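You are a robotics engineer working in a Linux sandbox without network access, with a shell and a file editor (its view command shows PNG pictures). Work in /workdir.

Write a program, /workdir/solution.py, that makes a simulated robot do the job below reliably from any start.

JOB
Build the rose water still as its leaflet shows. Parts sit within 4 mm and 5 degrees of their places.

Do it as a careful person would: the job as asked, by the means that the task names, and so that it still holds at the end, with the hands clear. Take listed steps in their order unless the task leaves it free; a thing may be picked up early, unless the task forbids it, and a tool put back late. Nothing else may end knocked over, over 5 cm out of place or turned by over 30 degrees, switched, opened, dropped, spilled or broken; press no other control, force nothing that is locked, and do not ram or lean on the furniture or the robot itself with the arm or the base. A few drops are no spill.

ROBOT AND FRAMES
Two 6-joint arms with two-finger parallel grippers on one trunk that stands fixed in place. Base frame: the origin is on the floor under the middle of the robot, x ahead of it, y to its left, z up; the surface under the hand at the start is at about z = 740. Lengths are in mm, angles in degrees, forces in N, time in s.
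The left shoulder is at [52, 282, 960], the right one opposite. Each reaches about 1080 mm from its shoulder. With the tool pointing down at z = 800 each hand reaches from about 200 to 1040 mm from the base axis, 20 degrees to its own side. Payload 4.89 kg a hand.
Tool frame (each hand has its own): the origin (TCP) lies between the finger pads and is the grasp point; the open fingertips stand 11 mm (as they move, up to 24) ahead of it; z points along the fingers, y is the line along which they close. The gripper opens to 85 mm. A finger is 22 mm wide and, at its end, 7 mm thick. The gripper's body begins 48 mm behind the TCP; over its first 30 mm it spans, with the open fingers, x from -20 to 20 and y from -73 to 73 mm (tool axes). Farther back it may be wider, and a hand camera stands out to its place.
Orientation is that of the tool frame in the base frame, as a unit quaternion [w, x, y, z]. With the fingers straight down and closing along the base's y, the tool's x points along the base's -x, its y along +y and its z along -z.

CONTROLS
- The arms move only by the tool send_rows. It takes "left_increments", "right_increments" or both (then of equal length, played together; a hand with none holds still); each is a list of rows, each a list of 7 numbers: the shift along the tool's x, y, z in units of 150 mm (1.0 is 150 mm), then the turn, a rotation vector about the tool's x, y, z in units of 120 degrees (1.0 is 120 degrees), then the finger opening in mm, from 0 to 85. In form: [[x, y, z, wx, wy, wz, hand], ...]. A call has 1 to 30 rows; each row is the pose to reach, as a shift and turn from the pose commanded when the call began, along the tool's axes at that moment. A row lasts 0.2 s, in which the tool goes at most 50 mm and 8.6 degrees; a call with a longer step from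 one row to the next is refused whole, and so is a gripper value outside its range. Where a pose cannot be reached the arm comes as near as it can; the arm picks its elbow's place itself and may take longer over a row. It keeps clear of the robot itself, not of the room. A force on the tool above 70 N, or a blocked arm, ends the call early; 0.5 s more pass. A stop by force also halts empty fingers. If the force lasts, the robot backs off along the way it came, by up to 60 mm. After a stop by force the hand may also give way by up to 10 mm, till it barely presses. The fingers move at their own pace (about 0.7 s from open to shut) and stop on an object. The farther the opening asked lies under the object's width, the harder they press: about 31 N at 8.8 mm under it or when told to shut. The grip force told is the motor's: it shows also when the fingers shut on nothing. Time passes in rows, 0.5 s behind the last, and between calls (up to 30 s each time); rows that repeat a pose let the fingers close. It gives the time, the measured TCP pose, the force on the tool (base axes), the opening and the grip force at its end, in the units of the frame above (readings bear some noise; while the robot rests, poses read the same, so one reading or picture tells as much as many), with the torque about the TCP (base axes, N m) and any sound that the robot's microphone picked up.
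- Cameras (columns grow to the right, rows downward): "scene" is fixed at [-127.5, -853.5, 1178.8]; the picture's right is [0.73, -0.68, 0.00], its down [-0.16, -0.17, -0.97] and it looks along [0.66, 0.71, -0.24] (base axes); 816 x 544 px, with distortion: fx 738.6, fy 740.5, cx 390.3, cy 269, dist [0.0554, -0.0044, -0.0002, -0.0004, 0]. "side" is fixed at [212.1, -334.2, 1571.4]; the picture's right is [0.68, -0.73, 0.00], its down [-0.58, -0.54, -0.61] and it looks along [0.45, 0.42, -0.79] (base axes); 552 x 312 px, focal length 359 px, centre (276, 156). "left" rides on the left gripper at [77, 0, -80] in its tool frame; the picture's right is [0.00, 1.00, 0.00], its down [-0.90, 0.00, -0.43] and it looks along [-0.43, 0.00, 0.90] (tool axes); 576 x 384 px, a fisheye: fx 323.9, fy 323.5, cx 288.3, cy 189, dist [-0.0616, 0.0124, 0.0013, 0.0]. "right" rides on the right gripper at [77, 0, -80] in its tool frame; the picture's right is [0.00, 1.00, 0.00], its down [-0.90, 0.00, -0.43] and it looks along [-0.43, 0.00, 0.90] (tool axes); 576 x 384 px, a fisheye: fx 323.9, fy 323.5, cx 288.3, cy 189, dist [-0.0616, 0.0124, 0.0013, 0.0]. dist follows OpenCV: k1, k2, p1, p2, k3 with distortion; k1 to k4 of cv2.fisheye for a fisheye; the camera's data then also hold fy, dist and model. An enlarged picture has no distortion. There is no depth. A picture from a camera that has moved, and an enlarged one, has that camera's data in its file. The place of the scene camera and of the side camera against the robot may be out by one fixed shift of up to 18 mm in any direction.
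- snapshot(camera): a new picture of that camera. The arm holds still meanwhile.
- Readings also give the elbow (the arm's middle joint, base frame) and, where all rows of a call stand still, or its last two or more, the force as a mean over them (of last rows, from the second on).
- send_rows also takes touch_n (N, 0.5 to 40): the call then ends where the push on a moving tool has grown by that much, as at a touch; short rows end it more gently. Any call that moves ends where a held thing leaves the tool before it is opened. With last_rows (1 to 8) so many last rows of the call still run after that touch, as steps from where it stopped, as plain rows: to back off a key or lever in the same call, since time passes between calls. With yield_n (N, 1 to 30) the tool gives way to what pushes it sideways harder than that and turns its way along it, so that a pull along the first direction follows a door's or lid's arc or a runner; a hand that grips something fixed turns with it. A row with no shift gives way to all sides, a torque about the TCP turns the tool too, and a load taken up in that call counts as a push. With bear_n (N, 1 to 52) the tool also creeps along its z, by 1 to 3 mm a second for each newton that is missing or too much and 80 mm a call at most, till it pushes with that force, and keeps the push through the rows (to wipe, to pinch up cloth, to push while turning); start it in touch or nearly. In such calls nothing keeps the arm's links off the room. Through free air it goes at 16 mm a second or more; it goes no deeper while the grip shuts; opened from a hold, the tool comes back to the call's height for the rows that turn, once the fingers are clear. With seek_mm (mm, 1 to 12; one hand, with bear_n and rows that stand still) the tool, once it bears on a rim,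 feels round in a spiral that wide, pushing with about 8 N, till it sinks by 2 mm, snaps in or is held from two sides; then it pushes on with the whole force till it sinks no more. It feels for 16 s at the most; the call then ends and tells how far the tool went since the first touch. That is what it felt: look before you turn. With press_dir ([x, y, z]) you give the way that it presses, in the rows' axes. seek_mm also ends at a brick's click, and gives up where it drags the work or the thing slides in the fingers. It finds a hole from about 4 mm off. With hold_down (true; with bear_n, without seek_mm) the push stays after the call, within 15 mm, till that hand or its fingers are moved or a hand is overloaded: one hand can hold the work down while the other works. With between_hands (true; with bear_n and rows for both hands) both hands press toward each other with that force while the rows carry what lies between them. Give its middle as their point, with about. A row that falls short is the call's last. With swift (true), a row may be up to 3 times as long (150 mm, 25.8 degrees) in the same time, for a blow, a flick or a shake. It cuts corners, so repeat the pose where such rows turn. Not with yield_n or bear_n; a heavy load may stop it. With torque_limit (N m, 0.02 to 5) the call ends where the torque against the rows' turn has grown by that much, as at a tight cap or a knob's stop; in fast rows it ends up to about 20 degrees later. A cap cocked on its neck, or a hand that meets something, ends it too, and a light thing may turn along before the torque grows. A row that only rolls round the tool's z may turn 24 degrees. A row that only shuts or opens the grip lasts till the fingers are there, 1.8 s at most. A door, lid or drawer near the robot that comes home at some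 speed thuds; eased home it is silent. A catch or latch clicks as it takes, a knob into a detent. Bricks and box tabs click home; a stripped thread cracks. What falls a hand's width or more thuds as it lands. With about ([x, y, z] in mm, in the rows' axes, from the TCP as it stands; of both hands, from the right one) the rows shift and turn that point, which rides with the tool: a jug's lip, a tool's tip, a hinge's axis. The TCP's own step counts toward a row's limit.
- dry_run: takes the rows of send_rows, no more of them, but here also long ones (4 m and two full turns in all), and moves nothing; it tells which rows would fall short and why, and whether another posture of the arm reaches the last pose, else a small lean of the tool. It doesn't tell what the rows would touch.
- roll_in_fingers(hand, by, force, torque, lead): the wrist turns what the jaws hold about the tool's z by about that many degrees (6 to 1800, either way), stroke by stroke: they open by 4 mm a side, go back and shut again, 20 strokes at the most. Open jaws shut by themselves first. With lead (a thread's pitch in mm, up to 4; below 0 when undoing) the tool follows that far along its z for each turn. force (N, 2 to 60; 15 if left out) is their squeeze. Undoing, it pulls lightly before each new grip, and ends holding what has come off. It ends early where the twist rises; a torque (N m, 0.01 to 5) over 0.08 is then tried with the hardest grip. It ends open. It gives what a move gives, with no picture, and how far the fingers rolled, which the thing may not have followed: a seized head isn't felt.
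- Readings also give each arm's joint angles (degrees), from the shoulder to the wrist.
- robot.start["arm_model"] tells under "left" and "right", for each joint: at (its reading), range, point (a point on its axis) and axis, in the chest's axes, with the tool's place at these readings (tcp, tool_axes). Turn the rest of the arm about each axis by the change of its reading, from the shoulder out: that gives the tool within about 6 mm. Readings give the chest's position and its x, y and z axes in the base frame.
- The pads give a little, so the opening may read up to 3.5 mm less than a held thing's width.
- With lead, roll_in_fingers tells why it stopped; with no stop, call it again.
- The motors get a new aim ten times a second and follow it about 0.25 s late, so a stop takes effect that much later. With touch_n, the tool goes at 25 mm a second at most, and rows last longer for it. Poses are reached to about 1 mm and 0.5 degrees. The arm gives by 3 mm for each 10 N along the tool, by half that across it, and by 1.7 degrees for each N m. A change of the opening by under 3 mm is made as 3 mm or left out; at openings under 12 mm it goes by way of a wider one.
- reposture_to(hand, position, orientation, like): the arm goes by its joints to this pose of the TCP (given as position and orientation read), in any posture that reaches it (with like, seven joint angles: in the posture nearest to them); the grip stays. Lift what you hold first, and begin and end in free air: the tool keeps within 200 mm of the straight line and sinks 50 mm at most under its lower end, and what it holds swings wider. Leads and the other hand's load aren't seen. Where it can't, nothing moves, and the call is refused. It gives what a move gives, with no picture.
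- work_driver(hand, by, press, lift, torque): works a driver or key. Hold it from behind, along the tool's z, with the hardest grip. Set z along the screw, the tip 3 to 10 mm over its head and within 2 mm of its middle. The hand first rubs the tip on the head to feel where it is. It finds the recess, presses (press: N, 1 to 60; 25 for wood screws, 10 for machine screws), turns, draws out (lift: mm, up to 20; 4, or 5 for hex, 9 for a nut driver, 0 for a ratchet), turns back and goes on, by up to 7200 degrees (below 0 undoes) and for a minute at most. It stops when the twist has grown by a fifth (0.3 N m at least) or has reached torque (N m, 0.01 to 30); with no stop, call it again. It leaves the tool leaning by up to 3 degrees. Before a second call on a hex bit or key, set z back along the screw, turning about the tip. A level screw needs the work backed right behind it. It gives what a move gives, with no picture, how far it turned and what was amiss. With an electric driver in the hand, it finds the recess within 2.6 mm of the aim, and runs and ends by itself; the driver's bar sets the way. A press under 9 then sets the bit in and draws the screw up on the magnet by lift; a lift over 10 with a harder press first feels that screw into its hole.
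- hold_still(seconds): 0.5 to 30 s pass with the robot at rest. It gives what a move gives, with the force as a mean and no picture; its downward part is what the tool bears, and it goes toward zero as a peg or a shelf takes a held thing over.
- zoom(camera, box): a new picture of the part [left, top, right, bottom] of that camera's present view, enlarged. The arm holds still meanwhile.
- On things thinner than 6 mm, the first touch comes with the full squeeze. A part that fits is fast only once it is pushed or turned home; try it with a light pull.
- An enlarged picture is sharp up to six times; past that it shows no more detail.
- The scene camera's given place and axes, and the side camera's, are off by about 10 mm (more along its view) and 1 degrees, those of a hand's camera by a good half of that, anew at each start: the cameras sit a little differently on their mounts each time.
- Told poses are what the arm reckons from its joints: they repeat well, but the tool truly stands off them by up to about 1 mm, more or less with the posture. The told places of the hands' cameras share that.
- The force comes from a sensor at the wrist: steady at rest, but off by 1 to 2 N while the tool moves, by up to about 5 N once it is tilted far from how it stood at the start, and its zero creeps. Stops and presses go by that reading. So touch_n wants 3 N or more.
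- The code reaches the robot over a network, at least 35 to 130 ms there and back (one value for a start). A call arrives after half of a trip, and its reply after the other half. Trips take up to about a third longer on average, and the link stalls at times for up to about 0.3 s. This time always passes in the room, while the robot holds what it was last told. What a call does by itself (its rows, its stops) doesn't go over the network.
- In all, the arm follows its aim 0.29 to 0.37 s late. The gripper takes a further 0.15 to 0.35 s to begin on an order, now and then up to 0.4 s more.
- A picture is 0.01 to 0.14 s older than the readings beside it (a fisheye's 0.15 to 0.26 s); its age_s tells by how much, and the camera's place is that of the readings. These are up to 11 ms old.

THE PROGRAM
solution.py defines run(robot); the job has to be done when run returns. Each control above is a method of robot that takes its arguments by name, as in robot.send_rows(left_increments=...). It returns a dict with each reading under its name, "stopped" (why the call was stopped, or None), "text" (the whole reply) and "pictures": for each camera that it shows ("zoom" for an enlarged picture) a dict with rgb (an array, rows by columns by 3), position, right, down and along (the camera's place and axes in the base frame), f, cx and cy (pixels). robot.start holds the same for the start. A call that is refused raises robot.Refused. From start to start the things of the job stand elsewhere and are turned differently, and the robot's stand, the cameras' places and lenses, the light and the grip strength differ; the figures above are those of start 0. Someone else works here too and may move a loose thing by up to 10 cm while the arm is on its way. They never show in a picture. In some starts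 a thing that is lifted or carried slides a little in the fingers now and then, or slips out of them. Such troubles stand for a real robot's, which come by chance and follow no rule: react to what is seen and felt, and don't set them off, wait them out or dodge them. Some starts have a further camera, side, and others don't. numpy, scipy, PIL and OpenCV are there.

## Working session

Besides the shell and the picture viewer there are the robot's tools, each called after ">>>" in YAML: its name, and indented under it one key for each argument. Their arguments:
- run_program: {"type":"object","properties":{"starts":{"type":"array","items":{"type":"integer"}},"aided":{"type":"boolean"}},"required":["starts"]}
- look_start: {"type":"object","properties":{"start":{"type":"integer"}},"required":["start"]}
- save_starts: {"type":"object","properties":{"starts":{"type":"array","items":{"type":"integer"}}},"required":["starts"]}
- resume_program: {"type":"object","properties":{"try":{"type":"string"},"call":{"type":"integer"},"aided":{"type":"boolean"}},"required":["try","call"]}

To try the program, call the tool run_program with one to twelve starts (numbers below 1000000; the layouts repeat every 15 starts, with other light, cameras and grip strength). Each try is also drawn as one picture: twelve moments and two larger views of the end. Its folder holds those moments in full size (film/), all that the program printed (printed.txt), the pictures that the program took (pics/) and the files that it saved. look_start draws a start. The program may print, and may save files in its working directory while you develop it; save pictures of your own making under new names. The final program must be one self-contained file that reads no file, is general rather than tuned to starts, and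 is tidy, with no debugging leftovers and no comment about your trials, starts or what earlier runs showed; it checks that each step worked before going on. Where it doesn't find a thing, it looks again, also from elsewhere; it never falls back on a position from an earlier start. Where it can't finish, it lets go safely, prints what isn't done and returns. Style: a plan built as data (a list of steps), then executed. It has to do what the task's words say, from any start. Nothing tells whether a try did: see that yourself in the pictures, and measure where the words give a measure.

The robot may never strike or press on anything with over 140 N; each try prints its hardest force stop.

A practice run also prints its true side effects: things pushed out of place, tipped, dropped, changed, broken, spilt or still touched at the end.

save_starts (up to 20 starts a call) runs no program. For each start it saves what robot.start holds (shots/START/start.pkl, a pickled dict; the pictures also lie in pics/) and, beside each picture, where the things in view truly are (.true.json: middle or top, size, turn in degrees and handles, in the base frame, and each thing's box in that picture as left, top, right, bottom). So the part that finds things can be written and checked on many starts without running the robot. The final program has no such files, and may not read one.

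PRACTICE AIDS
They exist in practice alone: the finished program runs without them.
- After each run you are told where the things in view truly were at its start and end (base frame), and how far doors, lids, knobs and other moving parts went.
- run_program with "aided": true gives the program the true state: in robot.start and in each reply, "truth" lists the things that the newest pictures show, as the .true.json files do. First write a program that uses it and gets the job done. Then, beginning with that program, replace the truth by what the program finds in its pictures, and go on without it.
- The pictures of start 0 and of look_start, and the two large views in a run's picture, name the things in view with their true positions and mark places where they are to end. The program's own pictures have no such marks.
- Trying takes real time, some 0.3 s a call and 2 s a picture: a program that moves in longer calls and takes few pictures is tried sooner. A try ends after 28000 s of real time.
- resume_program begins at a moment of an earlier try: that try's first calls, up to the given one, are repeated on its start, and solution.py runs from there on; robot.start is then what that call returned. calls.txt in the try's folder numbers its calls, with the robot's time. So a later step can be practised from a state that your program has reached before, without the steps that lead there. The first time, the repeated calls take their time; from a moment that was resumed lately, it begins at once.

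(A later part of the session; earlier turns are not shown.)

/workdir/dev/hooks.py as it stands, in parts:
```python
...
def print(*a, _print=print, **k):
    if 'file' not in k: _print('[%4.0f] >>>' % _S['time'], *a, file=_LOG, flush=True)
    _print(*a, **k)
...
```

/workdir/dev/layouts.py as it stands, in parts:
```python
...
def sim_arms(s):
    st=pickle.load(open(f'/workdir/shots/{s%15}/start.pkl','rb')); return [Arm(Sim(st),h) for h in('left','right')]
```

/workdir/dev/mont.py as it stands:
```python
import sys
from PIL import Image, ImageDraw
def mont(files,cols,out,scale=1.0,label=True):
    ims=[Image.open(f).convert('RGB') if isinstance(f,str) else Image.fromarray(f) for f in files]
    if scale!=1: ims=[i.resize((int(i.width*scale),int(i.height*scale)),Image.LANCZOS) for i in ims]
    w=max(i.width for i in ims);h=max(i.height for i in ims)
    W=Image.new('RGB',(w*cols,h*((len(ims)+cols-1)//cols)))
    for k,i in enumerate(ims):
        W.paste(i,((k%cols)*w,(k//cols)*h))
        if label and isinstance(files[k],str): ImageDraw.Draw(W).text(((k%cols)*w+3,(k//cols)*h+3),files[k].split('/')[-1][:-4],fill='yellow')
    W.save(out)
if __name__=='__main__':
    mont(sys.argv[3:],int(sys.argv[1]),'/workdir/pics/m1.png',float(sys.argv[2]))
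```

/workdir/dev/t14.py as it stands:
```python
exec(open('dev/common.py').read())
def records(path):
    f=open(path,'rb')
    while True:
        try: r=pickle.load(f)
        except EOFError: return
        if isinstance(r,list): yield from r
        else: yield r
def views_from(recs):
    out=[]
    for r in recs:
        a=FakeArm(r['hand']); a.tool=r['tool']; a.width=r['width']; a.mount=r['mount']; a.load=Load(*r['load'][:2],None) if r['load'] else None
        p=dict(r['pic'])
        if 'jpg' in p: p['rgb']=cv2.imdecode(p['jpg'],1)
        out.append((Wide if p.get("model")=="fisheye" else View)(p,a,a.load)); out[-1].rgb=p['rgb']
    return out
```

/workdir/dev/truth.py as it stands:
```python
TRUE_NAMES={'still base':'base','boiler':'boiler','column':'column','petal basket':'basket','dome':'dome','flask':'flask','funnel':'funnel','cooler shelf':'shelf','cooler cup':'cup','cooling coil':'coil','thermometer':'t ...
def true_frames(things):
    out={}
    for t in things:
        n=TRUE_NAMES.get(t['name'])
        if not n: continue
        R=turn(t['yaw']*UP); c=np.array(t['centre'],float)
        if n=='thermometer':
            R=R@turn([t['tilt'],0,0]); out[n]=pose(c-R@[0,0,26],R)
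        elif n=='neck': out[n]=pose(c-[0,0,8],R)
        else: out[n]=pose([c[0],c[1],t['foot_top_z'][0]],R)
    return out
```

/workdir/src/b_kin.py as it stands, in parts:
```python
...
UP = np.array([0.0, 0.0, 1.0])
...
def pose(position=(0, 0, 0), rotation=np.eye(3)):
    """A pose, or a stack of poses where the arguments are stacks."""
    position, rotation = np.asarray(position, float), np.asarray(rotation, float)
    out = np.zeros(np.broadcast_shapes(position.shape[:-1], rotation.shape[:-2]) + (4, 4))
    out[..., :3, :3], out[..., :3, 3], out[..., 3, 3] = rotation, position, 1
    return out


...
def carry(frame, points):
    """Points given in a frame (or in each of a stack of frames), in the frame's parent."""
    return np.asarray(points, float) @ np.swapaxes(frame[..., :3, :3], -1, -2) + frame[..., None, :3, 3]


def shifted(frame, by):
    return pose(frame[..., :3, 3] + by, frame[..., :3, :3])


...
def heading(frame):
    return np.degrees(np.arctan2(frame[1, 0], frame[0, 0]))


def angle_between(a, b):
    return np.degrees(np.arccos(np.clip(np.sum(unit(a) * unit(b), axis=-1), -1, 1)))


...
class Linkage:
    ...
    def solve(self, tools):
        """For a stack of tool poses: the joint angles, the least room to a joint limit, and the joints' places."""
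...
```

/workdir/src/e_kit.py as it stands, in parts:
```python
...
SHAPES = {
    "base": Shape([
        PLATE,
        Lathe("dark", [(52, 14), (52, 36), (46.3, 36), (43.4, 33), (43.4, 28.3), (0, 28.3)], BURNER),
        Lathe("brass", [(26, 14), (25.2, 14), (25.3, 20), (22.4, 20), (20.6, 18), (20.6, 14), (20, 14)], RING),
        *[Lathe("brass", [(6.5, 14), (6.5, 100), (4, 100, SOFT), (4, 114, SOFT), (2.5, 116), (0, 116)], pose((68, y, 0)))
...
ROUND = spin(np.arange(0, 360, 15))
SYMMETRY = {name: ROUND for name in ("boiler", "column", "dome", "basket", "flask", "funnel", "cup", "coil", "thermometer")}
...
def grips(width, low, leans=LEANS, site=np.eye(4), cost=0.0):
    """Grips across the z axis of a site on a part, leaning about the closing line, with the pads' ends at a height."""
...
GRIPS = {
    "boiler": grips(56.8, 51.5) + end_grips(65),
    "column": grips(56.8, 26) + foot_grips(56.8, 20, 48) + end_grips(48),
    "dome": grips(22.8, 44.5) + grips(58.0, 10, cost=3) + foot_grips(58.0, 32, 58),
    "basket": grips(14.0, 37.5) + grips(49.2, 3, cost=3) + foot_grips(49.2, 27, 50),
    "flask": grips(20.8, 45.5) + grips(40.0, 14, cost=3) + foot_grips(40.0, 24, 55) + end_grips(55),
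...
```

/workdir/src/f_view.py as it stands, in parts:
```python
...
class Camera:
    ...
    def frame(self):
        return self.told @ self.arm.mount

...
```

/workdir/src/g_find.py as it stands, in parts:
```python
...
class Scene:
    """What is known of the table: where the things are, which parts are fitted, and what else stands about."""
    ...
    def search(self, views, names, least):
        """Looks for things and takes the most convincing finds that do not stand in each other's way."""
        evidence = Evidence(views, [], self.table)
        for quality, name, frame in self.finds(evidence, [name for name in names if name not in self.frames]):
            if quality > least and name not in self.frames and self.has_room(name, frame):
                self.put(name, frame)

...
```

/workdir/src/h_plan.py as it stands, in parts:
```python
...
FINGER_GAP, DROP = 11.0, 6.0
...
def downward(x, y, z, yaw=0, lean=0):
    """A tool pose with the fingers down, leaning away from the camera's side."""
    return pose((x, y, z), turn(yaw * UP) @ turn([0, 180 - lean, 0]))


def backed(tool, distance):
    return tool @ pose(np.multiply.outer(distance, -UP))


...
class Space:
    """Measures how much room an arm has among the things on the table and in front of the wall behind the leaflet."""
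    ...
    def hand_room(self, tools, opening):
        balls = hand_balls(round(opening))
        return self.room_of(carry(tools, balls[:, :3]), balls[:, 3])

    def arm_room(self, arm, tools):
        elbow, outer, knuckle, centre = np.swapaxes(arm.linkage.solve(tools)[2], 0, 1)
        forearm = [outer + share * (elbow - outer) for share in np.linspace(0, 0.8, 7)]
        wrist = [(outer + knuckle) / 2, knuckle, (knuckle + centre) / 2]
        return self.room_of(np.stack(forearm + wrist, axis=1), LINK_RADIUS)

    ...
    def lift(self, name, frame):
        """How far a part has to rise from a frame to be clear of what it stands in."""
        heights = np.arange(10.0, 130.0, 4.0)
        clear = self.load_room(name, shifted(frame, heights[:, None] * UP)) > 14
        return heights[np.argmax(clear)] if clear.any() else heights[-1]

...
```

View /workdir/pics/m1.png

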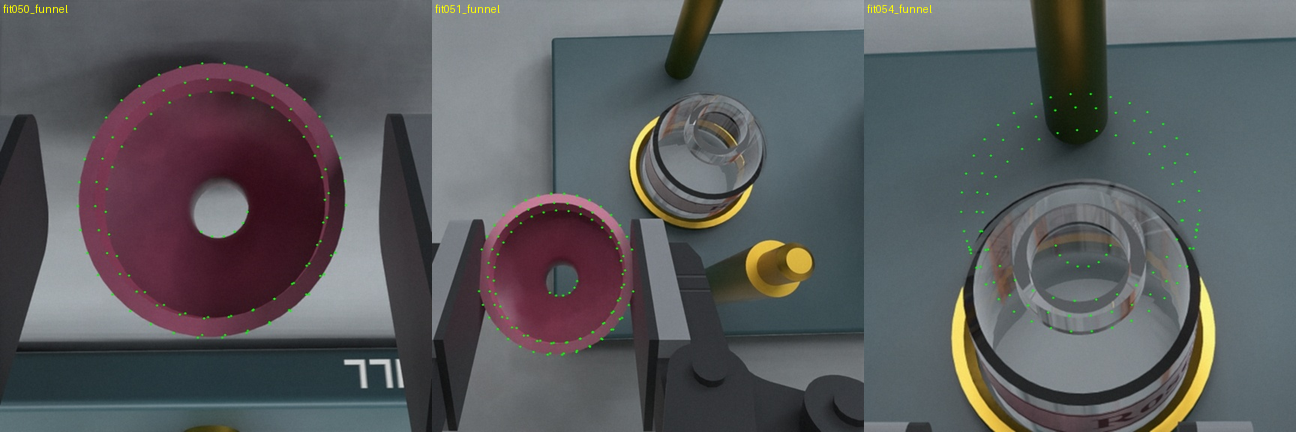

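View /workdir/runs/017_start1/fit057_funnel.jpg

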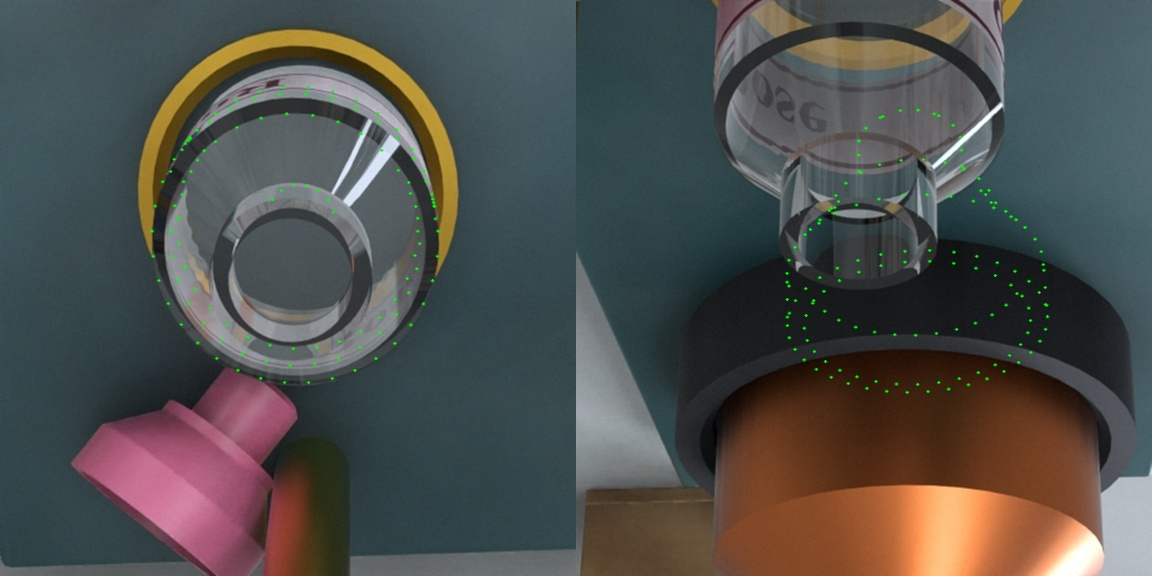

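```bash
cd /workdir; cat > dev/t27.py <<'E'
import glob,re,collections
D=collections.defaultdict(list); P=collections.defaultdict(list); F=collections.defaultdict(list)
for f in sorted(glob.glob('runs/01[4-9]_*/log.txt')+glob.glob('runs/02*/log.txt')):
    name=None; miss=False; put=False
    for l in open(f):
        m=re.search(r'PICK (\w+)',l)
        if m: name=m[1]; miss=False; put=False
        if 'FORCED MISS' in l: miss=True
        if 'PUT DOWN' in l: put=True
        m=re.search(r'lower: (\S+) above',l)
        if m and not miss and not put: D[name].append(float(m[1]))
        m=re.search(r'PUSHED (\w+) (\S+) -> (\S+)',l)
        if m: P[m[1]].append(m[2]+'>'+m[3])
        m=re.search(r'sight_fitted (\w+) +sup (\S+) n\d+ d\[ *(\S+) +(\S+) +(\S+) *\]',l)
        if m: F[m[1]].append((max(float(x.strip('*')) for x in m[2].split('/')),float(m[5].strip(']'))))
for n in D: print(n,sorted(D[n])); print('    pushed',P[n]); s=sorted(x[0] for x in F[n[:6]]); z=sorted(x[1] for x in F[n[:6]]); print('    sup',s[:5],s[len(s)//2],'z',z[:3],z[-3:])
E
python3 dev/t27.py; grep -h -A3 "PICK coil" runs/015_start*/log.txt >/dev/null; grep -h -B2 "PUSHED coil" runs/015_start*/log.txt | grep press | cut -c1-190 | head -16
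```

```text
boiler [0.1, 0.3, 0.3, 0.4, 0.5, 0.5, 0.5, 0.5, 0.5, 0.6, 0.7, 0.7, 0.8, 0.8, 0.8, 0.8, 0.9, 1.0, 1.1, 1.1, 1.9]
    pushed ['2.6>0.2']
    sup [0.78, 0.79, 0.79, 0.8, 0.81] 0.84 z [0.8, 0.8, 0.8] [1.6, 1.6, 1.7]
flask [-0.2, 0.3, 0.3, 0.3, 0.4, 0.4, 0.5, 0.5, 0.5, 0.6, 0.8, 0.8, 0.8, 0.8, 0.9, 1.0, 1.3, 1.4, 1.5, 2.1]
    pushed ['2.1>3.2']
    sup [0.52, 0.58, 0.62, 0.62, 0.62] 0.64 z [-0.2, -0.1, 0.3] [1.5, 1.6, 2.1]
column [0.3, 0.3, 0.4, 0.5, 0.5, 0.5, 0.5, 0.6, 0.7, 0.7, 0.8, 0.8, 0.8, 0.9, 0.9, 1.0, 1.0, 1.4, 8.1, 8.6, 8.6, 8.6, 8.8, 9.0]
    pushed []
    sup [0.62, 0.63, 0.63, 0.63, 0.63] 0.66 z [0.5, 0.7, 0.8] [1.8, 2.0, 2.1]
funnel [-0.0, 0.1, 0.1, 0.2, 0.3, 0.3, 0.3, 0.4, 0.4, 0.4, 0.6, 0.6, 0.7, 0.9, 1.2, 1.6, 2.0]
    pushed ['2.0>-3.6']
    sup [0.11, 0.72, 0.74, 0.74, 0.76] 0.78 z [0.0, 0.2, 0.3] [1.6, 1.8, 2.0]
basket [-0.2, 0.0, 0.3, 0.3, 0.4, 0.4, 0.4, 0.4, 0.5, 0.5, 0.7, 0.7, 0.8, 0.8, 0.9, 0.9, 1.2]
    pushed []
    sup [0.75, 0.76, 0.76, 0.8, 0.81] 0.85 z [0.5, 0.5, 0.6] [1.4, 1.6, 1.7]
dome [0.0, -0.0, 0.4, 0.4, 0.4, 0.6, 0.6, 0.6, 0.7, 0.7, 0.8, 0.8, 1.0, 1.1]
    pushed []
    sup [0.57, 0.65, 0.7, 0.71, 0.71] 0.72 z [-0.0, 0.2, 0.2] [1.1, 1.3, 1.4]
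shelf [-0.8, -0.6, -0.4, -0.4, -0.3, -0.3, -0.2, -0.2, 0.0, 0.0, -0.0, 0.1, 0.1, 0.2]
    pushed []
    sup [0.64, 0.64, 0.65, 0.66, 0.67] 0.68 z [-0.4, -0.3, -0.3] [0.1, 0.1, 0.1]
cup [-0.5, -0.4, -0.3, 0.0, 0.1, 0.1, 0.1, 0.3, 0.4, 0.4, 0.5, 0.7, 0.8, 1.1]
    pushed []
    sup [0.8, 0.81, 0.82, 0.82, 0.82] 0.83 z [-0.4, 0.1, 0.3] [0.8, 0.8, 0.8]
coil [15.0, 15.2, 15.3, 15.3, 15.4, 15.4, 15.6, 15.7, 15.8, 16.1, 16.1, 16.1, 16.5, 20.3]
    pushed ['9.0>1.4', '15.9>0.5', '15.0>0.1', '13.8>0.1', '9.1>1.1', '15.5>1.4', '10.1>0.1', '8.4>-0.2', '9.3>1.1', '13.2>0.3', '14.9>0.0', '8.8>-0.3', '10.0>1.1', '8.0>0.1', '15.4>0.3']
    sup [0.77, 0.79, 0.81, 0.82, 0.82] 0.83 z [-0.2, 1.6, 1.6] [2.2, 2.3, 2.3]
neck [0.4, 0.5, 0.5, 0.6, 0.7, 0.7, 0.8, 0.8, 0.9, 0.9, 1.1, 1.7, 7.5]
    pushed ['1.7>-1.0', '6.1>4.3', '6.1>4.4', '6.6>4.4', '2.7>-1.0', '1.5>-0.9']
    sup [0.31, 0.36, 0.38, 0.52, 0.54] 0.56 z [-0.1, 0.0, 0.1] [2.1, 2.2, 2.8]
thermometer [-0.4, -0.2, 0.0, 0.3, 0.3, 0.5, 0.6, 0.6, 0.9, 1.0]
    pushed []
    sup [0.66, 0.68, 0.71, 0.72, 0.73] 0.76 z [-0.2, 0.0, 0.1] [0.7, 0.7, 1.0]
[ 528]    press 16.1:5(0) 16.0:14(1) 15.9:20(0)
[ 567]    press 19.3:5(1) 19.3:13(1) 18.5:20(1) 15.1:21(1) 13.5:26(2) 7.1:22(2) 5.7:27(2) 4.3:33(4) 4.3:41(4) 4.2:49(3) 4.5:1(1)
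[ 612]    press 15.6:5(1) 15.5:12(2) 15.1:18(1)
[ 656]    press 19.3:5(1) 19.2:12(1) 19.2:19(2) 17.3:23(1) 13.5:23(1) 13.2:30(1) 6.7:26(2) 5.9:32(2) 4.0:36(4) 4.0:42(1) 4.0:50(2) 4.1:4(2)
[ 518]    press 15.4:4(0) 15.4:11(1) 15.1:17(0) 13.8:1(1)
[ 559]    press 17.8:4(1) 17.8:11(1) 17.8:17(1) 14.6:19(1) 13.0:22(1) 7.0:19(1) 6.7:25(2) 4.0:27(4) 4.0:34(1) 4.0:41(2) 4.0:47(3) 4.0:54(2)
[ 571]    press 13.4:4(1) 13.3:13(2) 8.8:14(2) 7.3:19(2) 4.2:19(2) 4.2:30(3) 4.2:39(5) 4.2:47(3) 5.1:3(4)
[ 560]    press 16.1:3(0) 16.0:9(1) 16.0:16(1) 15.5:-0(0)
[ 602]    press 20.3:3(0) 20.1:9(0) 20.0:15(1) 18.0:18(1) 14.4:18(1) 14.1:25(1) 8.0:22(1) 6.5:25(1) 5.3:29(2) 5.1:36(2) 4.9:42(1) 4.9:48(1) 5.4:2(0)
[ 522]    press 16.5:5(1) 16.5:13(1) 13.7:15(1) 10.1:17(0)
[ 559]    press 13.2:4(1) 13.2:13(1) 12.5:20(1) 7.2:17(1) 4.2:19(1) 4.1:27(3) 4.0:36(2) 4.0:44(3) 3.9:53(1)
```

```bash
cd /workdir; cat dev/common.py | head -70; cat dev/layouts.py; cat dev/t24.py
```

```text
import pickle,json,glob,sys,time,os
for _f in sorted(glob.glob('/workdir/src/*.py')): exec(compile(open(_f).read(),_f,'exec'))
np.set_printoptions(suppress=True,precision=2,linewidth=200)
sys.path.insert(0,'/workdir/dev')
from mont import mont
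exec(open('/workdir/dev/truth.py').read())
def truth_of(start):
    T={}
    for f in glob.glob(f'/workdir/shots/{start%15}/pics/*.true.json'):
        for t in json.load(open(f))['things']: T[t['name']]=t
    return true_frames(T.values())
def draw(view,placed,scale=1,others=()):
    im=cv2.resize(view.rgb,None,fx=scale,fy=scale,interpolation=cv2.INTER_CUBIC)
    for shape,frame in placed:
        P,T=view.outline(shape,frame,[p for p in list(placed)+list(others) if p[0] is not shape])
        for u in view.project(P):
            cv2.circle(im,tuple(np.round(((u+.5)*scale-.5)*16).astype(int)),12,(0,255,0),-1,cv2.LINE_AA,4)
    return im
class FakeArm:
    def __init__(s,hand): s.hand=hand; s.mount=np.eye(4)
def views_of(path,key='full',arms=None,keep=lambda l:True):
    L=pickle.load(open(path,'rb')); arms=arms or {h:FakeArm(h) for h in('left','right')}; out=[]
    for l in L:
        if not keep(l) or l.get(key) is None: continue
        a=arms[l['hand']]; a.tool=l['tool']; a.width=min(l.get('width',85),85); v=View(l[key],a); v.log=l; out.append(v)
    return arms,out
# true layouts for offline planning; leaflet poses from surveys
LEAF={0:(1045,123,-91.7),1:(902,-111,-93.8),6:(1053,-17,-87.2),7:(1145,134,-92.5),9:(1027,46,-90.5),10:(1155,68,-87.3)}
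if os.path.exists('/workdir/dev/leaf.json'): LEAF.update({int(k):v for k,v in json.load(open('/workdir/dev/leaf.json')).items()})
def layout(s):
    sc=Scene(); T=truth_of(s)
    if 'neck' in T: T['neck block']=T['neck']@pose((15,0,-50))
    if s%15 in LEAF: x,y,a=LEAF[s%15]; T['leaflet']=pose((x,y,740))@spin(a)
    sc.frames=T; return sc
class Sim:
    def __init__(s,st): s.start=st
def sim_arms(s):
    st=pickle.load(open(f'/workdir/shots/{s%15}/start.pkl','rb')); return [Arm(Sim(st),h) for h in('left','right')]
exec(open('dev/t23.py').read())
for a in sys.argv[1:]:
    name,k,seed=a.split(':'); s,sc,arms,st=case(int(seed),name,int(k)); f=sc.frames[name]; sp=Space(sc,name)
    pts=carry(f,SHAPES[name].points); near=sorted((cKDTree(carry(g,SHAPES[n].points)).query(pts)[0].min().round(),n) for n,g in sc.frames.items() if n!=name)[:2]
    res=[]
    for op,pl in ((reaching,PLAY),(reaching,.5),(lambda g:g.width+8,.5)):
        res.append(sum(np.isfinite(o.cost) for o in sp.options(arms,name,f,GRIPS[name],op,pl)))
    print(a,'layout',s,f[:3,3].round(),'axis',f[:3,2],'near',[(float(d),n) for d,n in near],'wall %.0f'%(sp.wall-pts[:,0].max()),'picks',*res,'places',sum(np.isfinite(o.cost) for o in sp.options(arms,name,sc.goal(st),GRIPS[name],releasing)),simulate(sc,arms,st))
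```

```bash
cd /workdir; cat dev/leaf.json; cat > dev/rec.py <<'E'
exec(open('dev/t11.py').read())
def records(run):
    out=[]
    with open(f'/workdir/runs/{run}/log.pkl','rb') as f:
        while True:
            try: out.append(pickle.load(f))
            except EOFError: return out
def scene_of(r):
    sc=Scene(); sc.__dict__.update(r['scene']); return sc
def parked(s):
    arms=sim_arms(s)
    for a in arms: a.aim=downward(450,650*a.linkage.side,1100)
    return arms
def why(sc,arms,name,frame,top=8,gap=None):
    sp=Space(sc,name); rows=[]; rise=(sp.lift(name,frame)+5)*UP
    for a in arms:
        for g in GRIPS[name]:
            tools=frame@SYMMETRY[name]@g.tool
            path=[tools,backed(tools,25),backed(tools,50),shifted(tools,rise)]; T=np.concatenate(path)
            play=a.linkage.solve(T)[1].reshape(4,-1).min(0); tilt=angle_between(tools[:,:3,2],-UP); ok=(play>-8)&(tilt<96)
            if not ok.any(): continue
            T=np.concatenate(np.array(path)[:,ok])
            hand=sp.hand_room(T,g.width+(gap or FINGER_GAP)).reshape(4,-1).min(0); links=sp.arm_room(a,T).reshape(4,-1).min(0)
            for p,h,l,t,k in zip(play[ok],hand,links,tilt[ok],tools[ok]): rows.append((min(p,h,l),a.hand,g.width,p,h,l,t,k[:3,2]))
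    rows.sort(key=lambda r:-r[0])
    for r in rows[:top]: print('  %s w%.0f play %.1f hand %.1f links %.1f tilt %.0f'%r[1:7],r[7])
E
cat > dev/t.py <<'E'
exec(open('dev/rec.py').read())
for run,name in (('017_start5','dome'),('017_start0','thermometer'),('017_start1','neck')):
    R=records(run); f=[r for r in R if r['who']=='finds' and r['name']==name][0]; sc=scene_of(f)
    fr=[r for r in R if r['who'] in('inspect','climb') and r['name']==name and r['n']>f['n']][:12]
    fr=max(fr,key=lambda r:r['found'][1])['found'][0]; sc.frames[name]=fr
    print(run,name,fr[:3,3],fr[:3,2],'leaflet',sc.frames['leaflet'][:3,3],heading(sc.frames['leaflet']),'clutter',len(sc.clutter))
    pts=carry(fr,SHAPES[name].points); print(sorted((float(cKDTree(carry(g,SHAPES[n].points)).query(pts)[0].min().round()),n) for n,g in sc.frames.items() if n!=name)[:3])
    why(sc,parked(int(run[9:])),name,fr)
E
python3 dev/t.py
```

```text
{"6": [1054, -17, -87.2], "13": [1017, 36, -88.6], "0": [1046, 121, -91.6], "4": [1105, 37, -93.1], "5": [1069, -53, -82.3], "8": [1051, 103, -88.5], "10": [1155, 68, -87.3], "9": [1028, 46, -90.5], "12": [1098, 86, -93.6], "7": [1146, 134, -92.5], "3": [1139, 98, -83.6], "11": [1105, 112, -95.8], "2": [1042, 53, -87.3]}017_start5 dome [1116.46  206.63  738.35] [ 0.01 -0.    1.  ] leaflet [1069.11  -53.25  738.64] -82.22348221671902 clutter 6413
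[(14.0, 'leaflet'), (212.0, 'base'), (228.0, 'neck block')]
  left w23 play 4.6 hand 18.4 links -45.0 tilt 59 [ 0.75 -0.43 -0.51]
  left w23 play 4.6 hand 14.6 links -45.0 tilt 59 [ 0.75 -0.43 -0.51]
  left w23 play -0.0 hand 9.2 links -46.0 tilt 59 [ 0.83 -0.22 -0.51]
  left w23 play 12.0 hand 9.2 links -46.0 tilt 59 [ 0.83 -0.22 -0.51]
  left w23 play -4.4 hand -5.7 links -47.5 tilt 59 [ 0.86  0.   -0.51]
  left w23 play 7.0 hand -5.7 links -47.5 tilt 59 [ 0.86  0.   -0.51]
  left w58 play -0.1 hand -1.7 links -62.4 tilt 59 [ 0.83 -0.22 -0.51]
  left w58 play 2.7 hand -22.2 links -62.4 tilt 59 [ 0.83 -0.22 -0.51]
017_start0 thermometer [808.03 -27.62 742.22] [0.88 0.35 0.33] leaflet [1046.66  121.48  739.75] -91.79005307454187 clutter 10950
[(2.0, 'base'), (56.0, 'flask'), (75.0, 'shelf')]
  right w32 play 13.1 hand 0.5 links 25.0 tilt 28 [-0.23  0.42 -0.88]
  right w32 play 13.1 hand 0.5 links 25.0 tilt 28 [-0.23  0.42 -0.88]
  right w32 play 35.6 hand -0.6 links 25.0 tilt 30 [-0.08  0.5  -0.86]
  right w32 play 45.9 hand -1.4 links 25.0 tilt 37 [ 0.42  0.44 -0.8 ]
  right w32 play 32.3 hand -1.7 links 25.0 tilt 35 [ 0.08  0.57 -0.82]
  left w32 play 7.5 hand -2.1 links 4.6 tilt 21 [-0.18 -0.3  -0.94]
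  right w5 play 26.4 hand -2.5 links 25.0 tilt 28 [-0.23  0.42 -0.88]
  right w5 play 16.7 hand -2.5 links 25.0 tilt 28 [-0.23  0.42 -0.88]
017_start1 neck [618.04 214.95 752.28] [ 0.94  0.26 -0.2 ] leaflet [ 900.23 -110.64  738.38] -93.67629782689991 clutter 5219
[(8.0, 'neck block'), (27.0, 'base'), (51.0, 'boiler')]
  left w11 play 42.4 hand -1.1 links 25.0 tilt 19 [-0.06 -0.32 -0.95]
  left w11 play 33.9 hand -4.9 links 25.0 tilt 32 [ 0.06 -0.53 -0.85]
  left w11 play 42.1 hand -4.9 links 25.0 tilt 19 [-0.06 -0.32 -0.95]
  left w11 play 39.7 hand -5.0 links 9.9 tilt 38 [-0.26  0.56 -0.79]
  left w11 play 49.0 hand -5.1 links 25.0 tilt 17 [-0.13 -0.26 -0.96]
  left w11 play 49.0 hand -5.1 links 25.0 tilt 17 [-0.13 -0.26 -0.96]
  left w11 play 43.4 hand -5.1 links 25.0 tilt 30 [-0.27 -0.42 -0.87]
  left w11 play 55.9 hand -5.3 links 25.0 tilt 12 [-0.21 -0.01 -0.98]
```

```bash
cd /workdir; cat > dev/t.py <<'E'
exec(open('dev/rec.py').read())
run,name='017_start5','dome'
R=records(run); f=[r for r in R if r['who']=='finds' and r['name']==name][0]; sc=scene_of(f)
fr=pose((1116.5,206.6,738.6)); sc.frames[name]=fr; arms=parked(5); a=arms[0]; sp=Space(sc,name)
print(vars(a.linkage))
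for lean in (35,40,45,50,55,60):
  g=grips(22.8,44.5,[lean])[0]
  tools=fr@ROUND@g.tool; ang,play,pl=a.linkage.solve(tools)
  for t,an,p,P in zip(tools,ang,play,pl):
    if p>-6: print(lean,t[:3,2],'play %.0f'%p,an.round(),'hand %.0f links %.0f'%(sp.hand_room(t[None],34)[0],sp.arm_room(a,t[None])[0]),P[1:].round().tolist())
import matplotlib; matplotlib.use('Agg'); import matplotlib.pyplot as plt
plt.figure(figsize=(10,8)); c=sc.clutter; plt.scatter(-c[:,1],c[:,0],c=c[:,2],s=4)
for n,g in sc.frames.items(): p=carry(g,SHAPES[n].points); plt.plot(-p[::5,1],p[::5,0],'.',ms=1)
plt.axis('equal'); plt.savefig('pics/m2.png',dpi=90)
E
python3 dev/t.py
```

```text
{'side': 1, 'root': array([ 60.1, 420. , 959.9]), 'upper': np.float64(425.0538322397445), 'fore': np.float64(391.96032999246637), 'offset': np.float64(134.01832000000002), 'wrist': np.float64(100.00584), 'reach': np.float64(242.04788999999997), 'limits': array([[-170.,  170.],
       [ -45.,  112.],
       [   8.,  152.],
       [ -66.,  273.],
       [  22.,  158.],
       [-175.,  175.]])}
45 [ 0.68 -0.18 -0.71] play -2 [  2.  90.   8. 142.  81.  -9.] hand 17 links 19 [[873.0, 391.0, 907.0], [868.0, 257.0, 907.0], [939.0, 254.0, 977.0]]
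50 [ 0.77  0.   -0.64] play 2 [  5.  90.  12. 151.  94.   3.] hand 10 links -4 [[866.0, 346.0, 884.0], [854.0, 212.0, 884.0], [918.0, 207.0, 961.0]]
50 [ 0.66 -0.38 -0.64] play -1 [ -1.  91.   9. 145.  67. -21.] hand 20 links -1 [[871.0, 438.0, 889.0], [874.0, 304.0, 889.0], [945.0, 306.0, 961.0]]
50 [ 0.74 -0.2  -0.64] play 7 [  2.  87.  17. 154.  80.  -9.] hand 17 links -4 [[864.0, 394.0, 885.0], [859.0, 260.0, 885.0], [925.0, 258.0, 961.0]]
55 [ 0.82  0.   -0.57] play 6 [  5.  89.  16. 160.  94.   3.] hand 11 links -27 [[859.0, 345.0, 861.0], [847.0, 212.0, 861.0], [904.0, 207.0, 943.0]]
55 [ 0.71 -0.41 -0.57] play 4 [ -2.  90.  14. 155.  64. -20.] hand 21 links -25 [[865.0, 445.0, 866.0], [869.0, 311.0, 866.0], [933.0, 313.0, 943.0]]
55 [ 0.79 -0.21 -0.57] play 11 [  2.  87.  21. 162.  79.  -8.] hand 17 links -25 [[857.0, 397.0, 862.0], [853.0, 263.0, 862.0], [911.0, 262.0, 943.0]]
60 [ 0.87  0.   -0.5 ] play 8 [  5.  90.  18. 168.  95.   3.] hand 12 links -50 [[855.0, 345.0, 837.0], [842.0, 211.0, 837.0], [892.0, 207.0, 924.0]]
60 [ 0.75 -0.43 -0.5 ] play 5 [ -2.  91.  15. 162.  63. -17.] hand 14 links -47 [[861.0, 451.0, 841.0], [866.0, 317.0, 841.0], [922.0, 319.0, 924.0]]
60 [ 0.84 -0.22 -0.5 ] play 12 [  1.  88.  22. 170.  78.  -7.] hand 14 links -48 [[852.0, 400.0, 838.0], [849.0, 266.0, 838.0], [900.0, 265.0, 924.0]]Traceback (most recent call last):
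  File "/workdir/dev/t.py", line 11, in <module>
    import matplotlib; matplotlib.use('Agg'); import matplotlib.pyplot as plt
    ^^^^^^^^^^^^^^^^^
ModuleNotFoundError: No module named 'matplotlib'
```

```bash
cd /workdir; for s in 6 2; do sed -n '/FORCED DROP \(boiler\|neck\)/,$p' runs/017_start$s/log.txt | grep -v "inspect\|climb" | head -9 | cut -c1-220;  sed -n '/FORCED DROP \(boiler\|neck\)/,$p' runs/017_start$s/log.txt | grep "climb" | head -12 | cut -c1-150; done
```

```text
[ 129] FORCED DROP boiler [629.7 -14.1 824. ] tilt 0
[ 131] >>> Setback: the boiler slipped out of the fingers.
[ 131] LOCATE boiler call 55
[ 173]    finds005 boiler 5 views 0.15@629,-24/89 0.11@626,-24/90 0.06@617,-20/0 0.05@622,-4/0 0.04@619,11/90 truth [627.0, -15.0, 793.0] 50
[ 213]    finds029 boiler 11 views 0.11@630,-26/89 0.10@625,-16/89 0.07@650,-632/90 0.07@663,-633/90 0.07@706,-632/89 truth [627.0, -15.0, 793.0] 50
[ 291]    finds101 boiler 17 views 0.13@638,-17/89 0.12@641,-16/89 0.11@630,-26/89 0.10@625,-16/89 0.08@643,5/89 truth [627.0, -15.0, 793.0] 50
[ 384]    finds173 boiler 21 views 0.13@628,-23/90 0.11@627,-9/90 0.10@632,-19/90 0.08@612,-20/0 0.05@661,-633/90 truth [627.0, -15.0, 793.0] 50
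[ 449]    finds221 boiler 21 views 0.14@640,-12/90 0.13@630,-24/89 0.12@627,-6/89 0.11@632,-8/89 0.09@619,-6/0 truth [627.0, -15.0, 793.0] 50
[ 468] >>> Setback: the boiler is nowhere to be seen.
[ 150]    fit004 climb       boiler sup 0.09*/0.08 n620 d[ 0.1  0.1 -1.8] a0.3 err [ 6.9  0.8 62.3] tilt 1
[ 185]    fit026 climb       boiler sup 0.15*/0.14 n397 d[-0.7  1.3 -0.7] a4.3 err [  2.3  10.5 -12.9] tilt 91
[ 185]    fit027 climb       boiler sup 0.15*/0.14 n351 d[ 0.1 -0.4  0.3] a0.6 err [ 23.2   8.4 -10.7] tilt 90
[ 185]    fit028 climb       boiler sup 0.12*/0.14 n420 d[ 0.8  1.5 -1.3] a4.3 err [ -0.9   5.3 -13.5] tilt 93
[ 226]    fit050 climb       boiler sup 0.16*/0.15 n418 d[ 0.7 -0.5  0.7] a3.1 err [  0.2   7.8 -10.2] tilt 93
[ 226]    fit051 climb       boiler sup 0.15*/0.14 n400 d[-0.3  1.9 -1.3] a2.5 err [  2.5  10.9 -13.2] tilt 92
[ 226]    fit052 climb       boiler sup 0.11*/0.11 n589 d[-0.4  0.2  2.9] a1.9 err [  4.3  -1.7 -19.5] tilt 2
[ 244]    fit073 climb       boiler sup 0.12*/0.08 n330 d[ 0.1  0.3 -0.6] a2.2 err [  25.  -601.9  -11.9] tilt 88
[ 244]    fit074 climb       boiler sup 0.09*/0.06 n326 d[-0.8  0.4 -4.1] a1.6 err [  24.2 -601.5  -16. ] tilt 89
[ 244]    fit075 climb       boiler sup 0.10*/0.08 n507 d[-0.4  1.2 -1.3] a7.4 err [  27.5 -621.7  -12.8] tilt 97
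[ 244]    fit076 climb       boiler sup 0.11*/0.09 n506 d[-0.  -0.2 -0.8] a2.5 err [  27.5 -621.9  -13.6] tilt 97
[ 244]    fit077 climb       boiler sup 0.07*/0.06 n499 d[-0.8  0.1  0.9] a2.1 err [  22.4 -634.3  -11.6] tilt 92
[ 872] FORCED DROP neck [859.8 245.4 828.7] tilt 0
[ 874] >>> Setback: the neck slipped out of the fingers.
[ 874] LOCATE neck call 398
[ 911]    finds169 neck 6 views 0.09@875,716/90 0.08@867,711/89 0.08@869,713/90 0.04@874,674/90 0.03@862,665/89 truth [863.0, 260.0, 785.0] 15
[ 970]    finds247 neck 12 views 0.20@556,-655/90 0.19@499,-655/0 0.18@560,-635/0 0.17@555,-646/90 0.16@499,-608/0 truth [863.0, 260.0, 785.0] 15
[1087]    finds479 neck 19 views 0.20@556,-655/90 0.19@499,-655/0 0.18@560,-635/0 0.17@555,-646/90 0.16@499,-608/0 truth [863.0, 260.0, 785.0] 15
[1202]    finds711 neck 21 views 0.18@673,-645/90 0.18@553,-643/90 0.17@688,-647/90 0.16@650,-645/90 0.16@557,-655/90 truth [863.0, 260.0, 785.0] 15
[1278] >>> Setback: the neck is nowhere to be seen.
[1278] LOCATE neck call 535
[ 885]    fit168 climb       neck   sup 0.13*/0.12 n450 d[ 2.1 -0.4  0.4] a6.7 err [-10.   -9.   53.2] tilt 7
[ 924]    fit243 climb       neck   sup 0.14*/0.08 n433 d[-0.  -0.7 -1. ] a1.3 err [ 11.3 441.2  11.3] tilt 1
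[ 924]    fit244 climb       neck   sup 0.14*/0.09 n468 d[-0.1 -0.9 -0.9] a3.2 err [  2.4 453.7 -37. ] tilt 89
[ 924]    fit245 climb       neck   sup 0.14*/0.08 n387 d[ 1.1  1.3 -1. ] a6.4 err [ 12.5 459.2   9.6] tilt 6
[ 924]    fit246 climb       neck   sup 0.14*/0.11 n386 d[ 0.2 -0.1 -0.2] a0.6 err [ 12.7 459.1   9.4] tilt 7
[ 988]    fit321 climb       neck   sup 0.16*/0.14 n438 d[ 0.5 -0.4  1.8] a1.6 err [-309.1 -905.6  -32.1] tilt 92
[ 988]    fit322 climb       neck   sup 0.16*/0.17 n437 d[-1.4  1.1  0.5] a4.4 err [-312.7 -904.1  -33.6] tilt 92
[ 988]    fit323 climb       neck   sup 0.15*/0.13 n441 d[1.1 0.2 2.5] a5.9 err [-309.8 -905.9  -33.5] tilt 89
[ 988]    fit324 climb       neck   sup 0.16*/0.16 n437 d[-2.7  0.   0.6] a3.9 err [-312.5 -905.8  -32.9] tilt 92
[1014]    fit398 climb       neck   sup 0.15*/0.12 n490 d[ 3.5  3.1 -2.9] a6.7 err [-356.9 -896.5  -38.3] tilt 88
[1014]    fit399 climb       neck   sup 0.16*/0.12 n490 d[ 0.3  0.4 -0.3] a1.9 err [-356.5 -896.1  -38.5] tilt 86
[1014]    fit400 climb       neck   sup 0.13*/0.10 n446 d[ 0.5 -0.1  0.9] a1.2 err [-362.4 -906.8  -33.4] tilt 91
```

```bash
cd /workdir; rm -f pics/m1.png; python3 dev/mont.py 1 0.8 runs/017_start6/fit026* runs/017_start2/fit168*
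```

```text
(no output)
```

View /workdir/pics/m1.png

```text
read_image /workdir/pics/m1.png failed: ret.returncode=1, ret.stderr=b'convert: the picture is 921x5520 pixels; each side may be at most 4096\n'
```

```bash
cd /workdir; rm -f pics/m1.png; python3 dev/mont.py 1 0.8 runs/017_start6/fit026_* runs/017_start2/fit168_*
```

```text
(no output)
```

View /workdir/pics/m1.png

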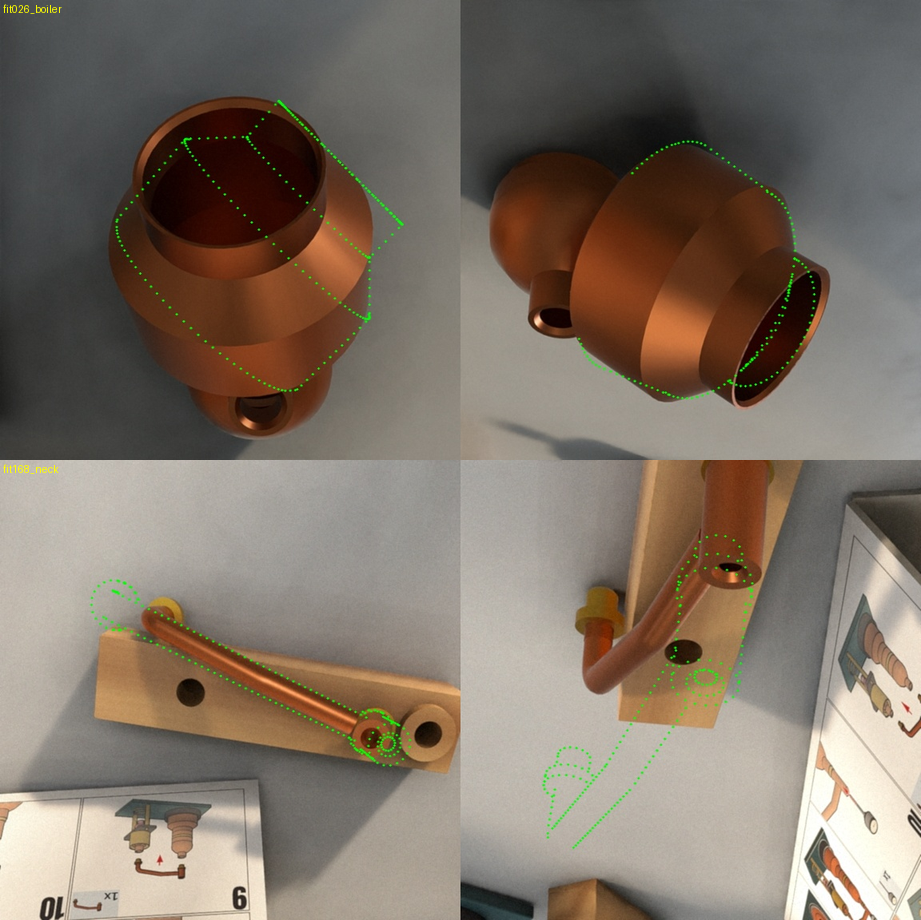

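```bash
cd /workdir; ls runs | tr '\n' ' '; echo; for f in runs/01[2-7]_*/log.txt; do awk -v f=$f '/PICK/{p=$0} /held width/{h=$0} /FORCED DROP/{fd=1} /PICK/{fd=0} /slipped out/{ if(!fd){print f, "|", substr(p,1,40), "|", substr(h,1,8), "|", substr($0,1,8); n=1}} /LOCATED/{if(n){print "     ",$0; n=0}}' $f; done; grep -l "slipped" runs/01[0-4]*/printed.txt | head
```

```text
002_start4 003_start0 004_start0 005_start1 006_start2 007_start11 008_start15 008_start16 008_start17 009_start15 009_start16 009_start21 009_start22 009_start24 009_start25 010_start0 010_start1 010_start3 011_start0 012_start0 012_start11 012_start2 012_start4 012_start5 012_start6 012_start8 012_start9 013_start15 013_start16 013_start18 013_start19 013_start20 013_start21 013_start22 013_start24 013_start25 013_start27 013_start28 013_start32 014_start14 014_start16 014_start18 014_start19 015_start16 015_start17 015_start18 015_start19 015_start20 015_start21 015_start22 015_start24 016_start0 016_start1 016_start2 016_start3 016_start4 016_start5 016_start6 016_start7 017_start0 017_start1 017_start2 017_start3 017_start4 017_start5 017_start6 017_start7 
runs/012_start4/log.txt | [ 617] PICK coil right cost 1.8 tilt 0 c | [ 639]   | [ 643] >
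runs/013_start28/log.txt | [  82] PICK boiler left cost 0.0 tilt 0  | [ 139]   | [ 142] >
runs/013_start28/log.txt | [ 280] PICK column left cost 0.0 tilt 0  | [ 313]   | [ 315] >
runs/013_start32/log.txt | [ 209] PICK column left cost 0.5 tilt 0  | [ 234]   | [ 236] >
runs/014_start18/log.txt | [ 154] PICK flask left cost 0.1 tilt 0 c | [ 175]   | [ 177] >
runs/014_start19/log.txt | [ 204] PICK column left cost 0.0 tilt 0  | [ 234]   | [ 242] >
runs/015_start18/log.txt | [ 187] PICK column left cost 0.0 tilt 0  | [ 208]   | [ 211] >
      [ 257]    LOCATED column err [-0.4  0.8 -1. ] tilt 90 z 1 true tilt 90
runs/017_start2/log.txt | [ 269] PICK column left cost 2.0 tilt 45 | [ 300]   | [ 308] >
      [ 358]    LOCATED column err [-0.3  0.4 -0.6] tilt 0 z 0 true tilt 0
runs/017_start4/log.txt | [  78] PICK boiler left cost 0.0 tilt 0  |  | [ 130] >
      [ 179]    LOCATED boiler err [ 1.  -0.6 -0.4] tilt 0 z 0 true tilt 0
runs/012_start4/printed.txt
runs/013_start28/printed.txt
runs/013_start32/printed.txt
runs/014_start18/printed.txt
runs/014_start19/printed.txt
```

```bash
cd /workdir; cat dev/t21.py | head -40; echo ----; cat dev/t26.py; echo ---; cat dev/truth.py; sed -n '/FORCED DROP coil/,/cannot be reached/p' runs/017_start1/log.txt | grep -v "inspect" | cut -c1-170 | tail -12
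```

```text
exec(open('dev/t14.py').read())
rows=[]
for p in sorted(glob.glob('runs/015_start*/log.pkl'))[int(sys.argv[1])::2]:
    prev=None
    for r in records(p):
        if r['who']=='sight_load': prev=r
        if r['who']!='sight_seats': continue
        v=views_from(r['views']); others=[(SHAPES[n],f) for n,f in r['others']]; riders=[(SHAPES[n],f) for n,f in r['riders']]
        name=prev['name']; le=carry(prev['found'][0],[SHAPES[name].middle])[0]-prev['truth']['centre']
        elev=90-angle_between(v[0].eye-prev['found'][0][:3,3],UP)
        out=[]
        for z in (0,0.7,1.5):
            f=best_fit(SHAPES['base'],r['frame'],v,others,[(1,1,z,0,0,.4),(5,5,z,0,0,3)],riders=riders)
            e=carry(f.frame,[SHAPES['base'].middle])[0]-r['truth']['centre']
            out+=[f.support,*(e-le)[:2],(f.frame-r['frame'])[2,3]]
        rows.append([elev,*out])
        if 'start18' in p and r['n']>20 or out[0]<0.36: print(p[9:16],r['n'],name[:6],np.array(rows[-1]))
rows=np.array(rows); g=rows[rows[:,0]>15]
for i in range(3): print('sup',g[:,1+4*i].mean().round(2),g[:,1+4*i].min().round(2),'rel rms',np.sqrt((g[:,2+4*i:4+4*i]**2).sum(1).mean()).round(2),'max',np.hypot(*g[:,2+4*i:4+4*i].T).max().round(1))
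----
exec(open('dev/t14.py').read())
for p in sys.argv[1:]:
    k=0; sc=None
    for r in records(f'runs/{p}/log.pkl'):
        if r['who']=='finds': sc=Scene(); sc.__dict__.update(r['scene'])
        if r['who']!='inspect' or r['name']=='base' or sc is None: continue
        name=r['name']; shape=SHAPES[name]; t0=time.time()
        e0=carry(r['frame'],[shape.middle])[0]-r['truth']['centre']
        if abs(e0[2])>20 or name not in sc.last_seen: continue
        k+=1
        if k>12: break
        views=views_from(r['views']); others=[(SHAPES[n],f) for n,f in r['others']]
        guesses=[r['frame'],*sc.frames_at(name,bulk(name,r['frame']))]
        fits = [best_fit(shape, guess, views, others, [loose_spread(name, guess, size, size, 1) for size in (3, 8)]) for guess in guesses]
        fits.sort(key=lambda found: -found.support); s0=[f.support for f in fits[:3]]
        fits = [climb(shape, found, views, others) for found in fits[:3]]; f=max(fits,key=lambda f:f.support)
        print(p[-6:],r['n'],name[:6],'was %.2f'%r['found'][1],e0.round(),np.array(s0),np.array([f.support for f in fits]),(carry(f.frame,[shape.middle])[0]-r['truth']['centre']).round(),'tilt %.0f/%d'%(angle_between(f.frame[:3,2],UP),r['truth']['tilt']),'%.0fs'%(time.time()-t0),flush=True)
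---
TRUE_NAMES={'still base':'base','boiler':'boiler','column':'column','petal basket':'basket','dome':'dome','flask':'flask','funnel':'funnel','cooler shelf':'shelf','cooler cup':'cup','cooling coil':'coil','thermometer':'thermometer','swan neck':'neck','shelf rest':'shelf rest','neck block':'neck block','coil block':'coil block','still leaflet':'leaflet'}
def true_frames(things):
    out={}
    for t in things:
        n=TRUE_NAMES.get(t['name'])
        if not n: continue
        R=turn(t['yaw']*UP); c=np.array(t['centre'],float)
        if n=='thermometer':
            R=R@turn([t['tilt'],0,0]); out[n]=pose(c-R@[0,0,26],R)
        elif n=='neck': out[n]=pose(c-[0,0,8],R)
        else: out[n]=pose([c[0],c[1],t['foot_top_z'][0]],R)
    return out
[ 985]    fit334 climb       coil   sup 0.23*/0.21 n198 d[-1.  -0.1  2.7] a1.2 err [-200.7 -418.9  -40.3] tilt 85
[ 985]    fit335 climb       coil   sup 0.21*/0.14 n200 d[-0.2 -0.1  1.7] a0.2 err [-200.8 -419.   -38.6] tilt 85
[ 985]    fit336 climb       coil   sup 0.10*/0.09 n235 d[ 0.1 -1.6  2.3] a0.9 err [-194.6 -433.5  -43.1] tilt 89
[ 985]    fit337 climb       coil   sup 0.09*/0.09 n230 d[ 1.   0.6 -1.5] a2.8 err [-196.5 -405.9  -46.8] tilt 93
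[1018]    finds338 coil 19 views 0.40@706,-226/0 0.09@390,-642/0 0.08@438,-637/0 0.08@555,-634/0 0.06@509,-633/0 truth [708.0, -227.0, 804.0] 0
[1030]    fit359 climb       coil   sup 0.67*/0.66 n220 d[0.2 0.1 0.1] a0.4 err [-0.8  0.3 -0.2] tilt 0
[1030]    fit360 climb       coil   sup 0.67*/0.66 n220 d[0.2 0.1 0.1] a0.4 err [-0.8  0.3 -0.2] tilt 0
[1030]    fit361 climb       coil   sup 0.66*/0.59 n51 d[0.2 0.7 0.2] a4.1 err [  4.2 -13.7 -46.1] tilt 91
[1030]    fit362 climb       coil   sup 0.68*/0.66 n55 d[-0.1  0.   0.1] a0.7 err [  4.1 -13.6 -46. ] tilt 91
[1030]    fit363 climb       coil   sup 0.69*/0.62 n55 d[-0.  -0.   0.1] a0.0 err [  4.1 -13.7 -45.9] tilt 91
[1030]    LOCATED coil err [  4.1 -13.6 -46. ] tilt 91 z -0 true tilt 0
[1030] >>> Setback: the coil cannot be reached.
```

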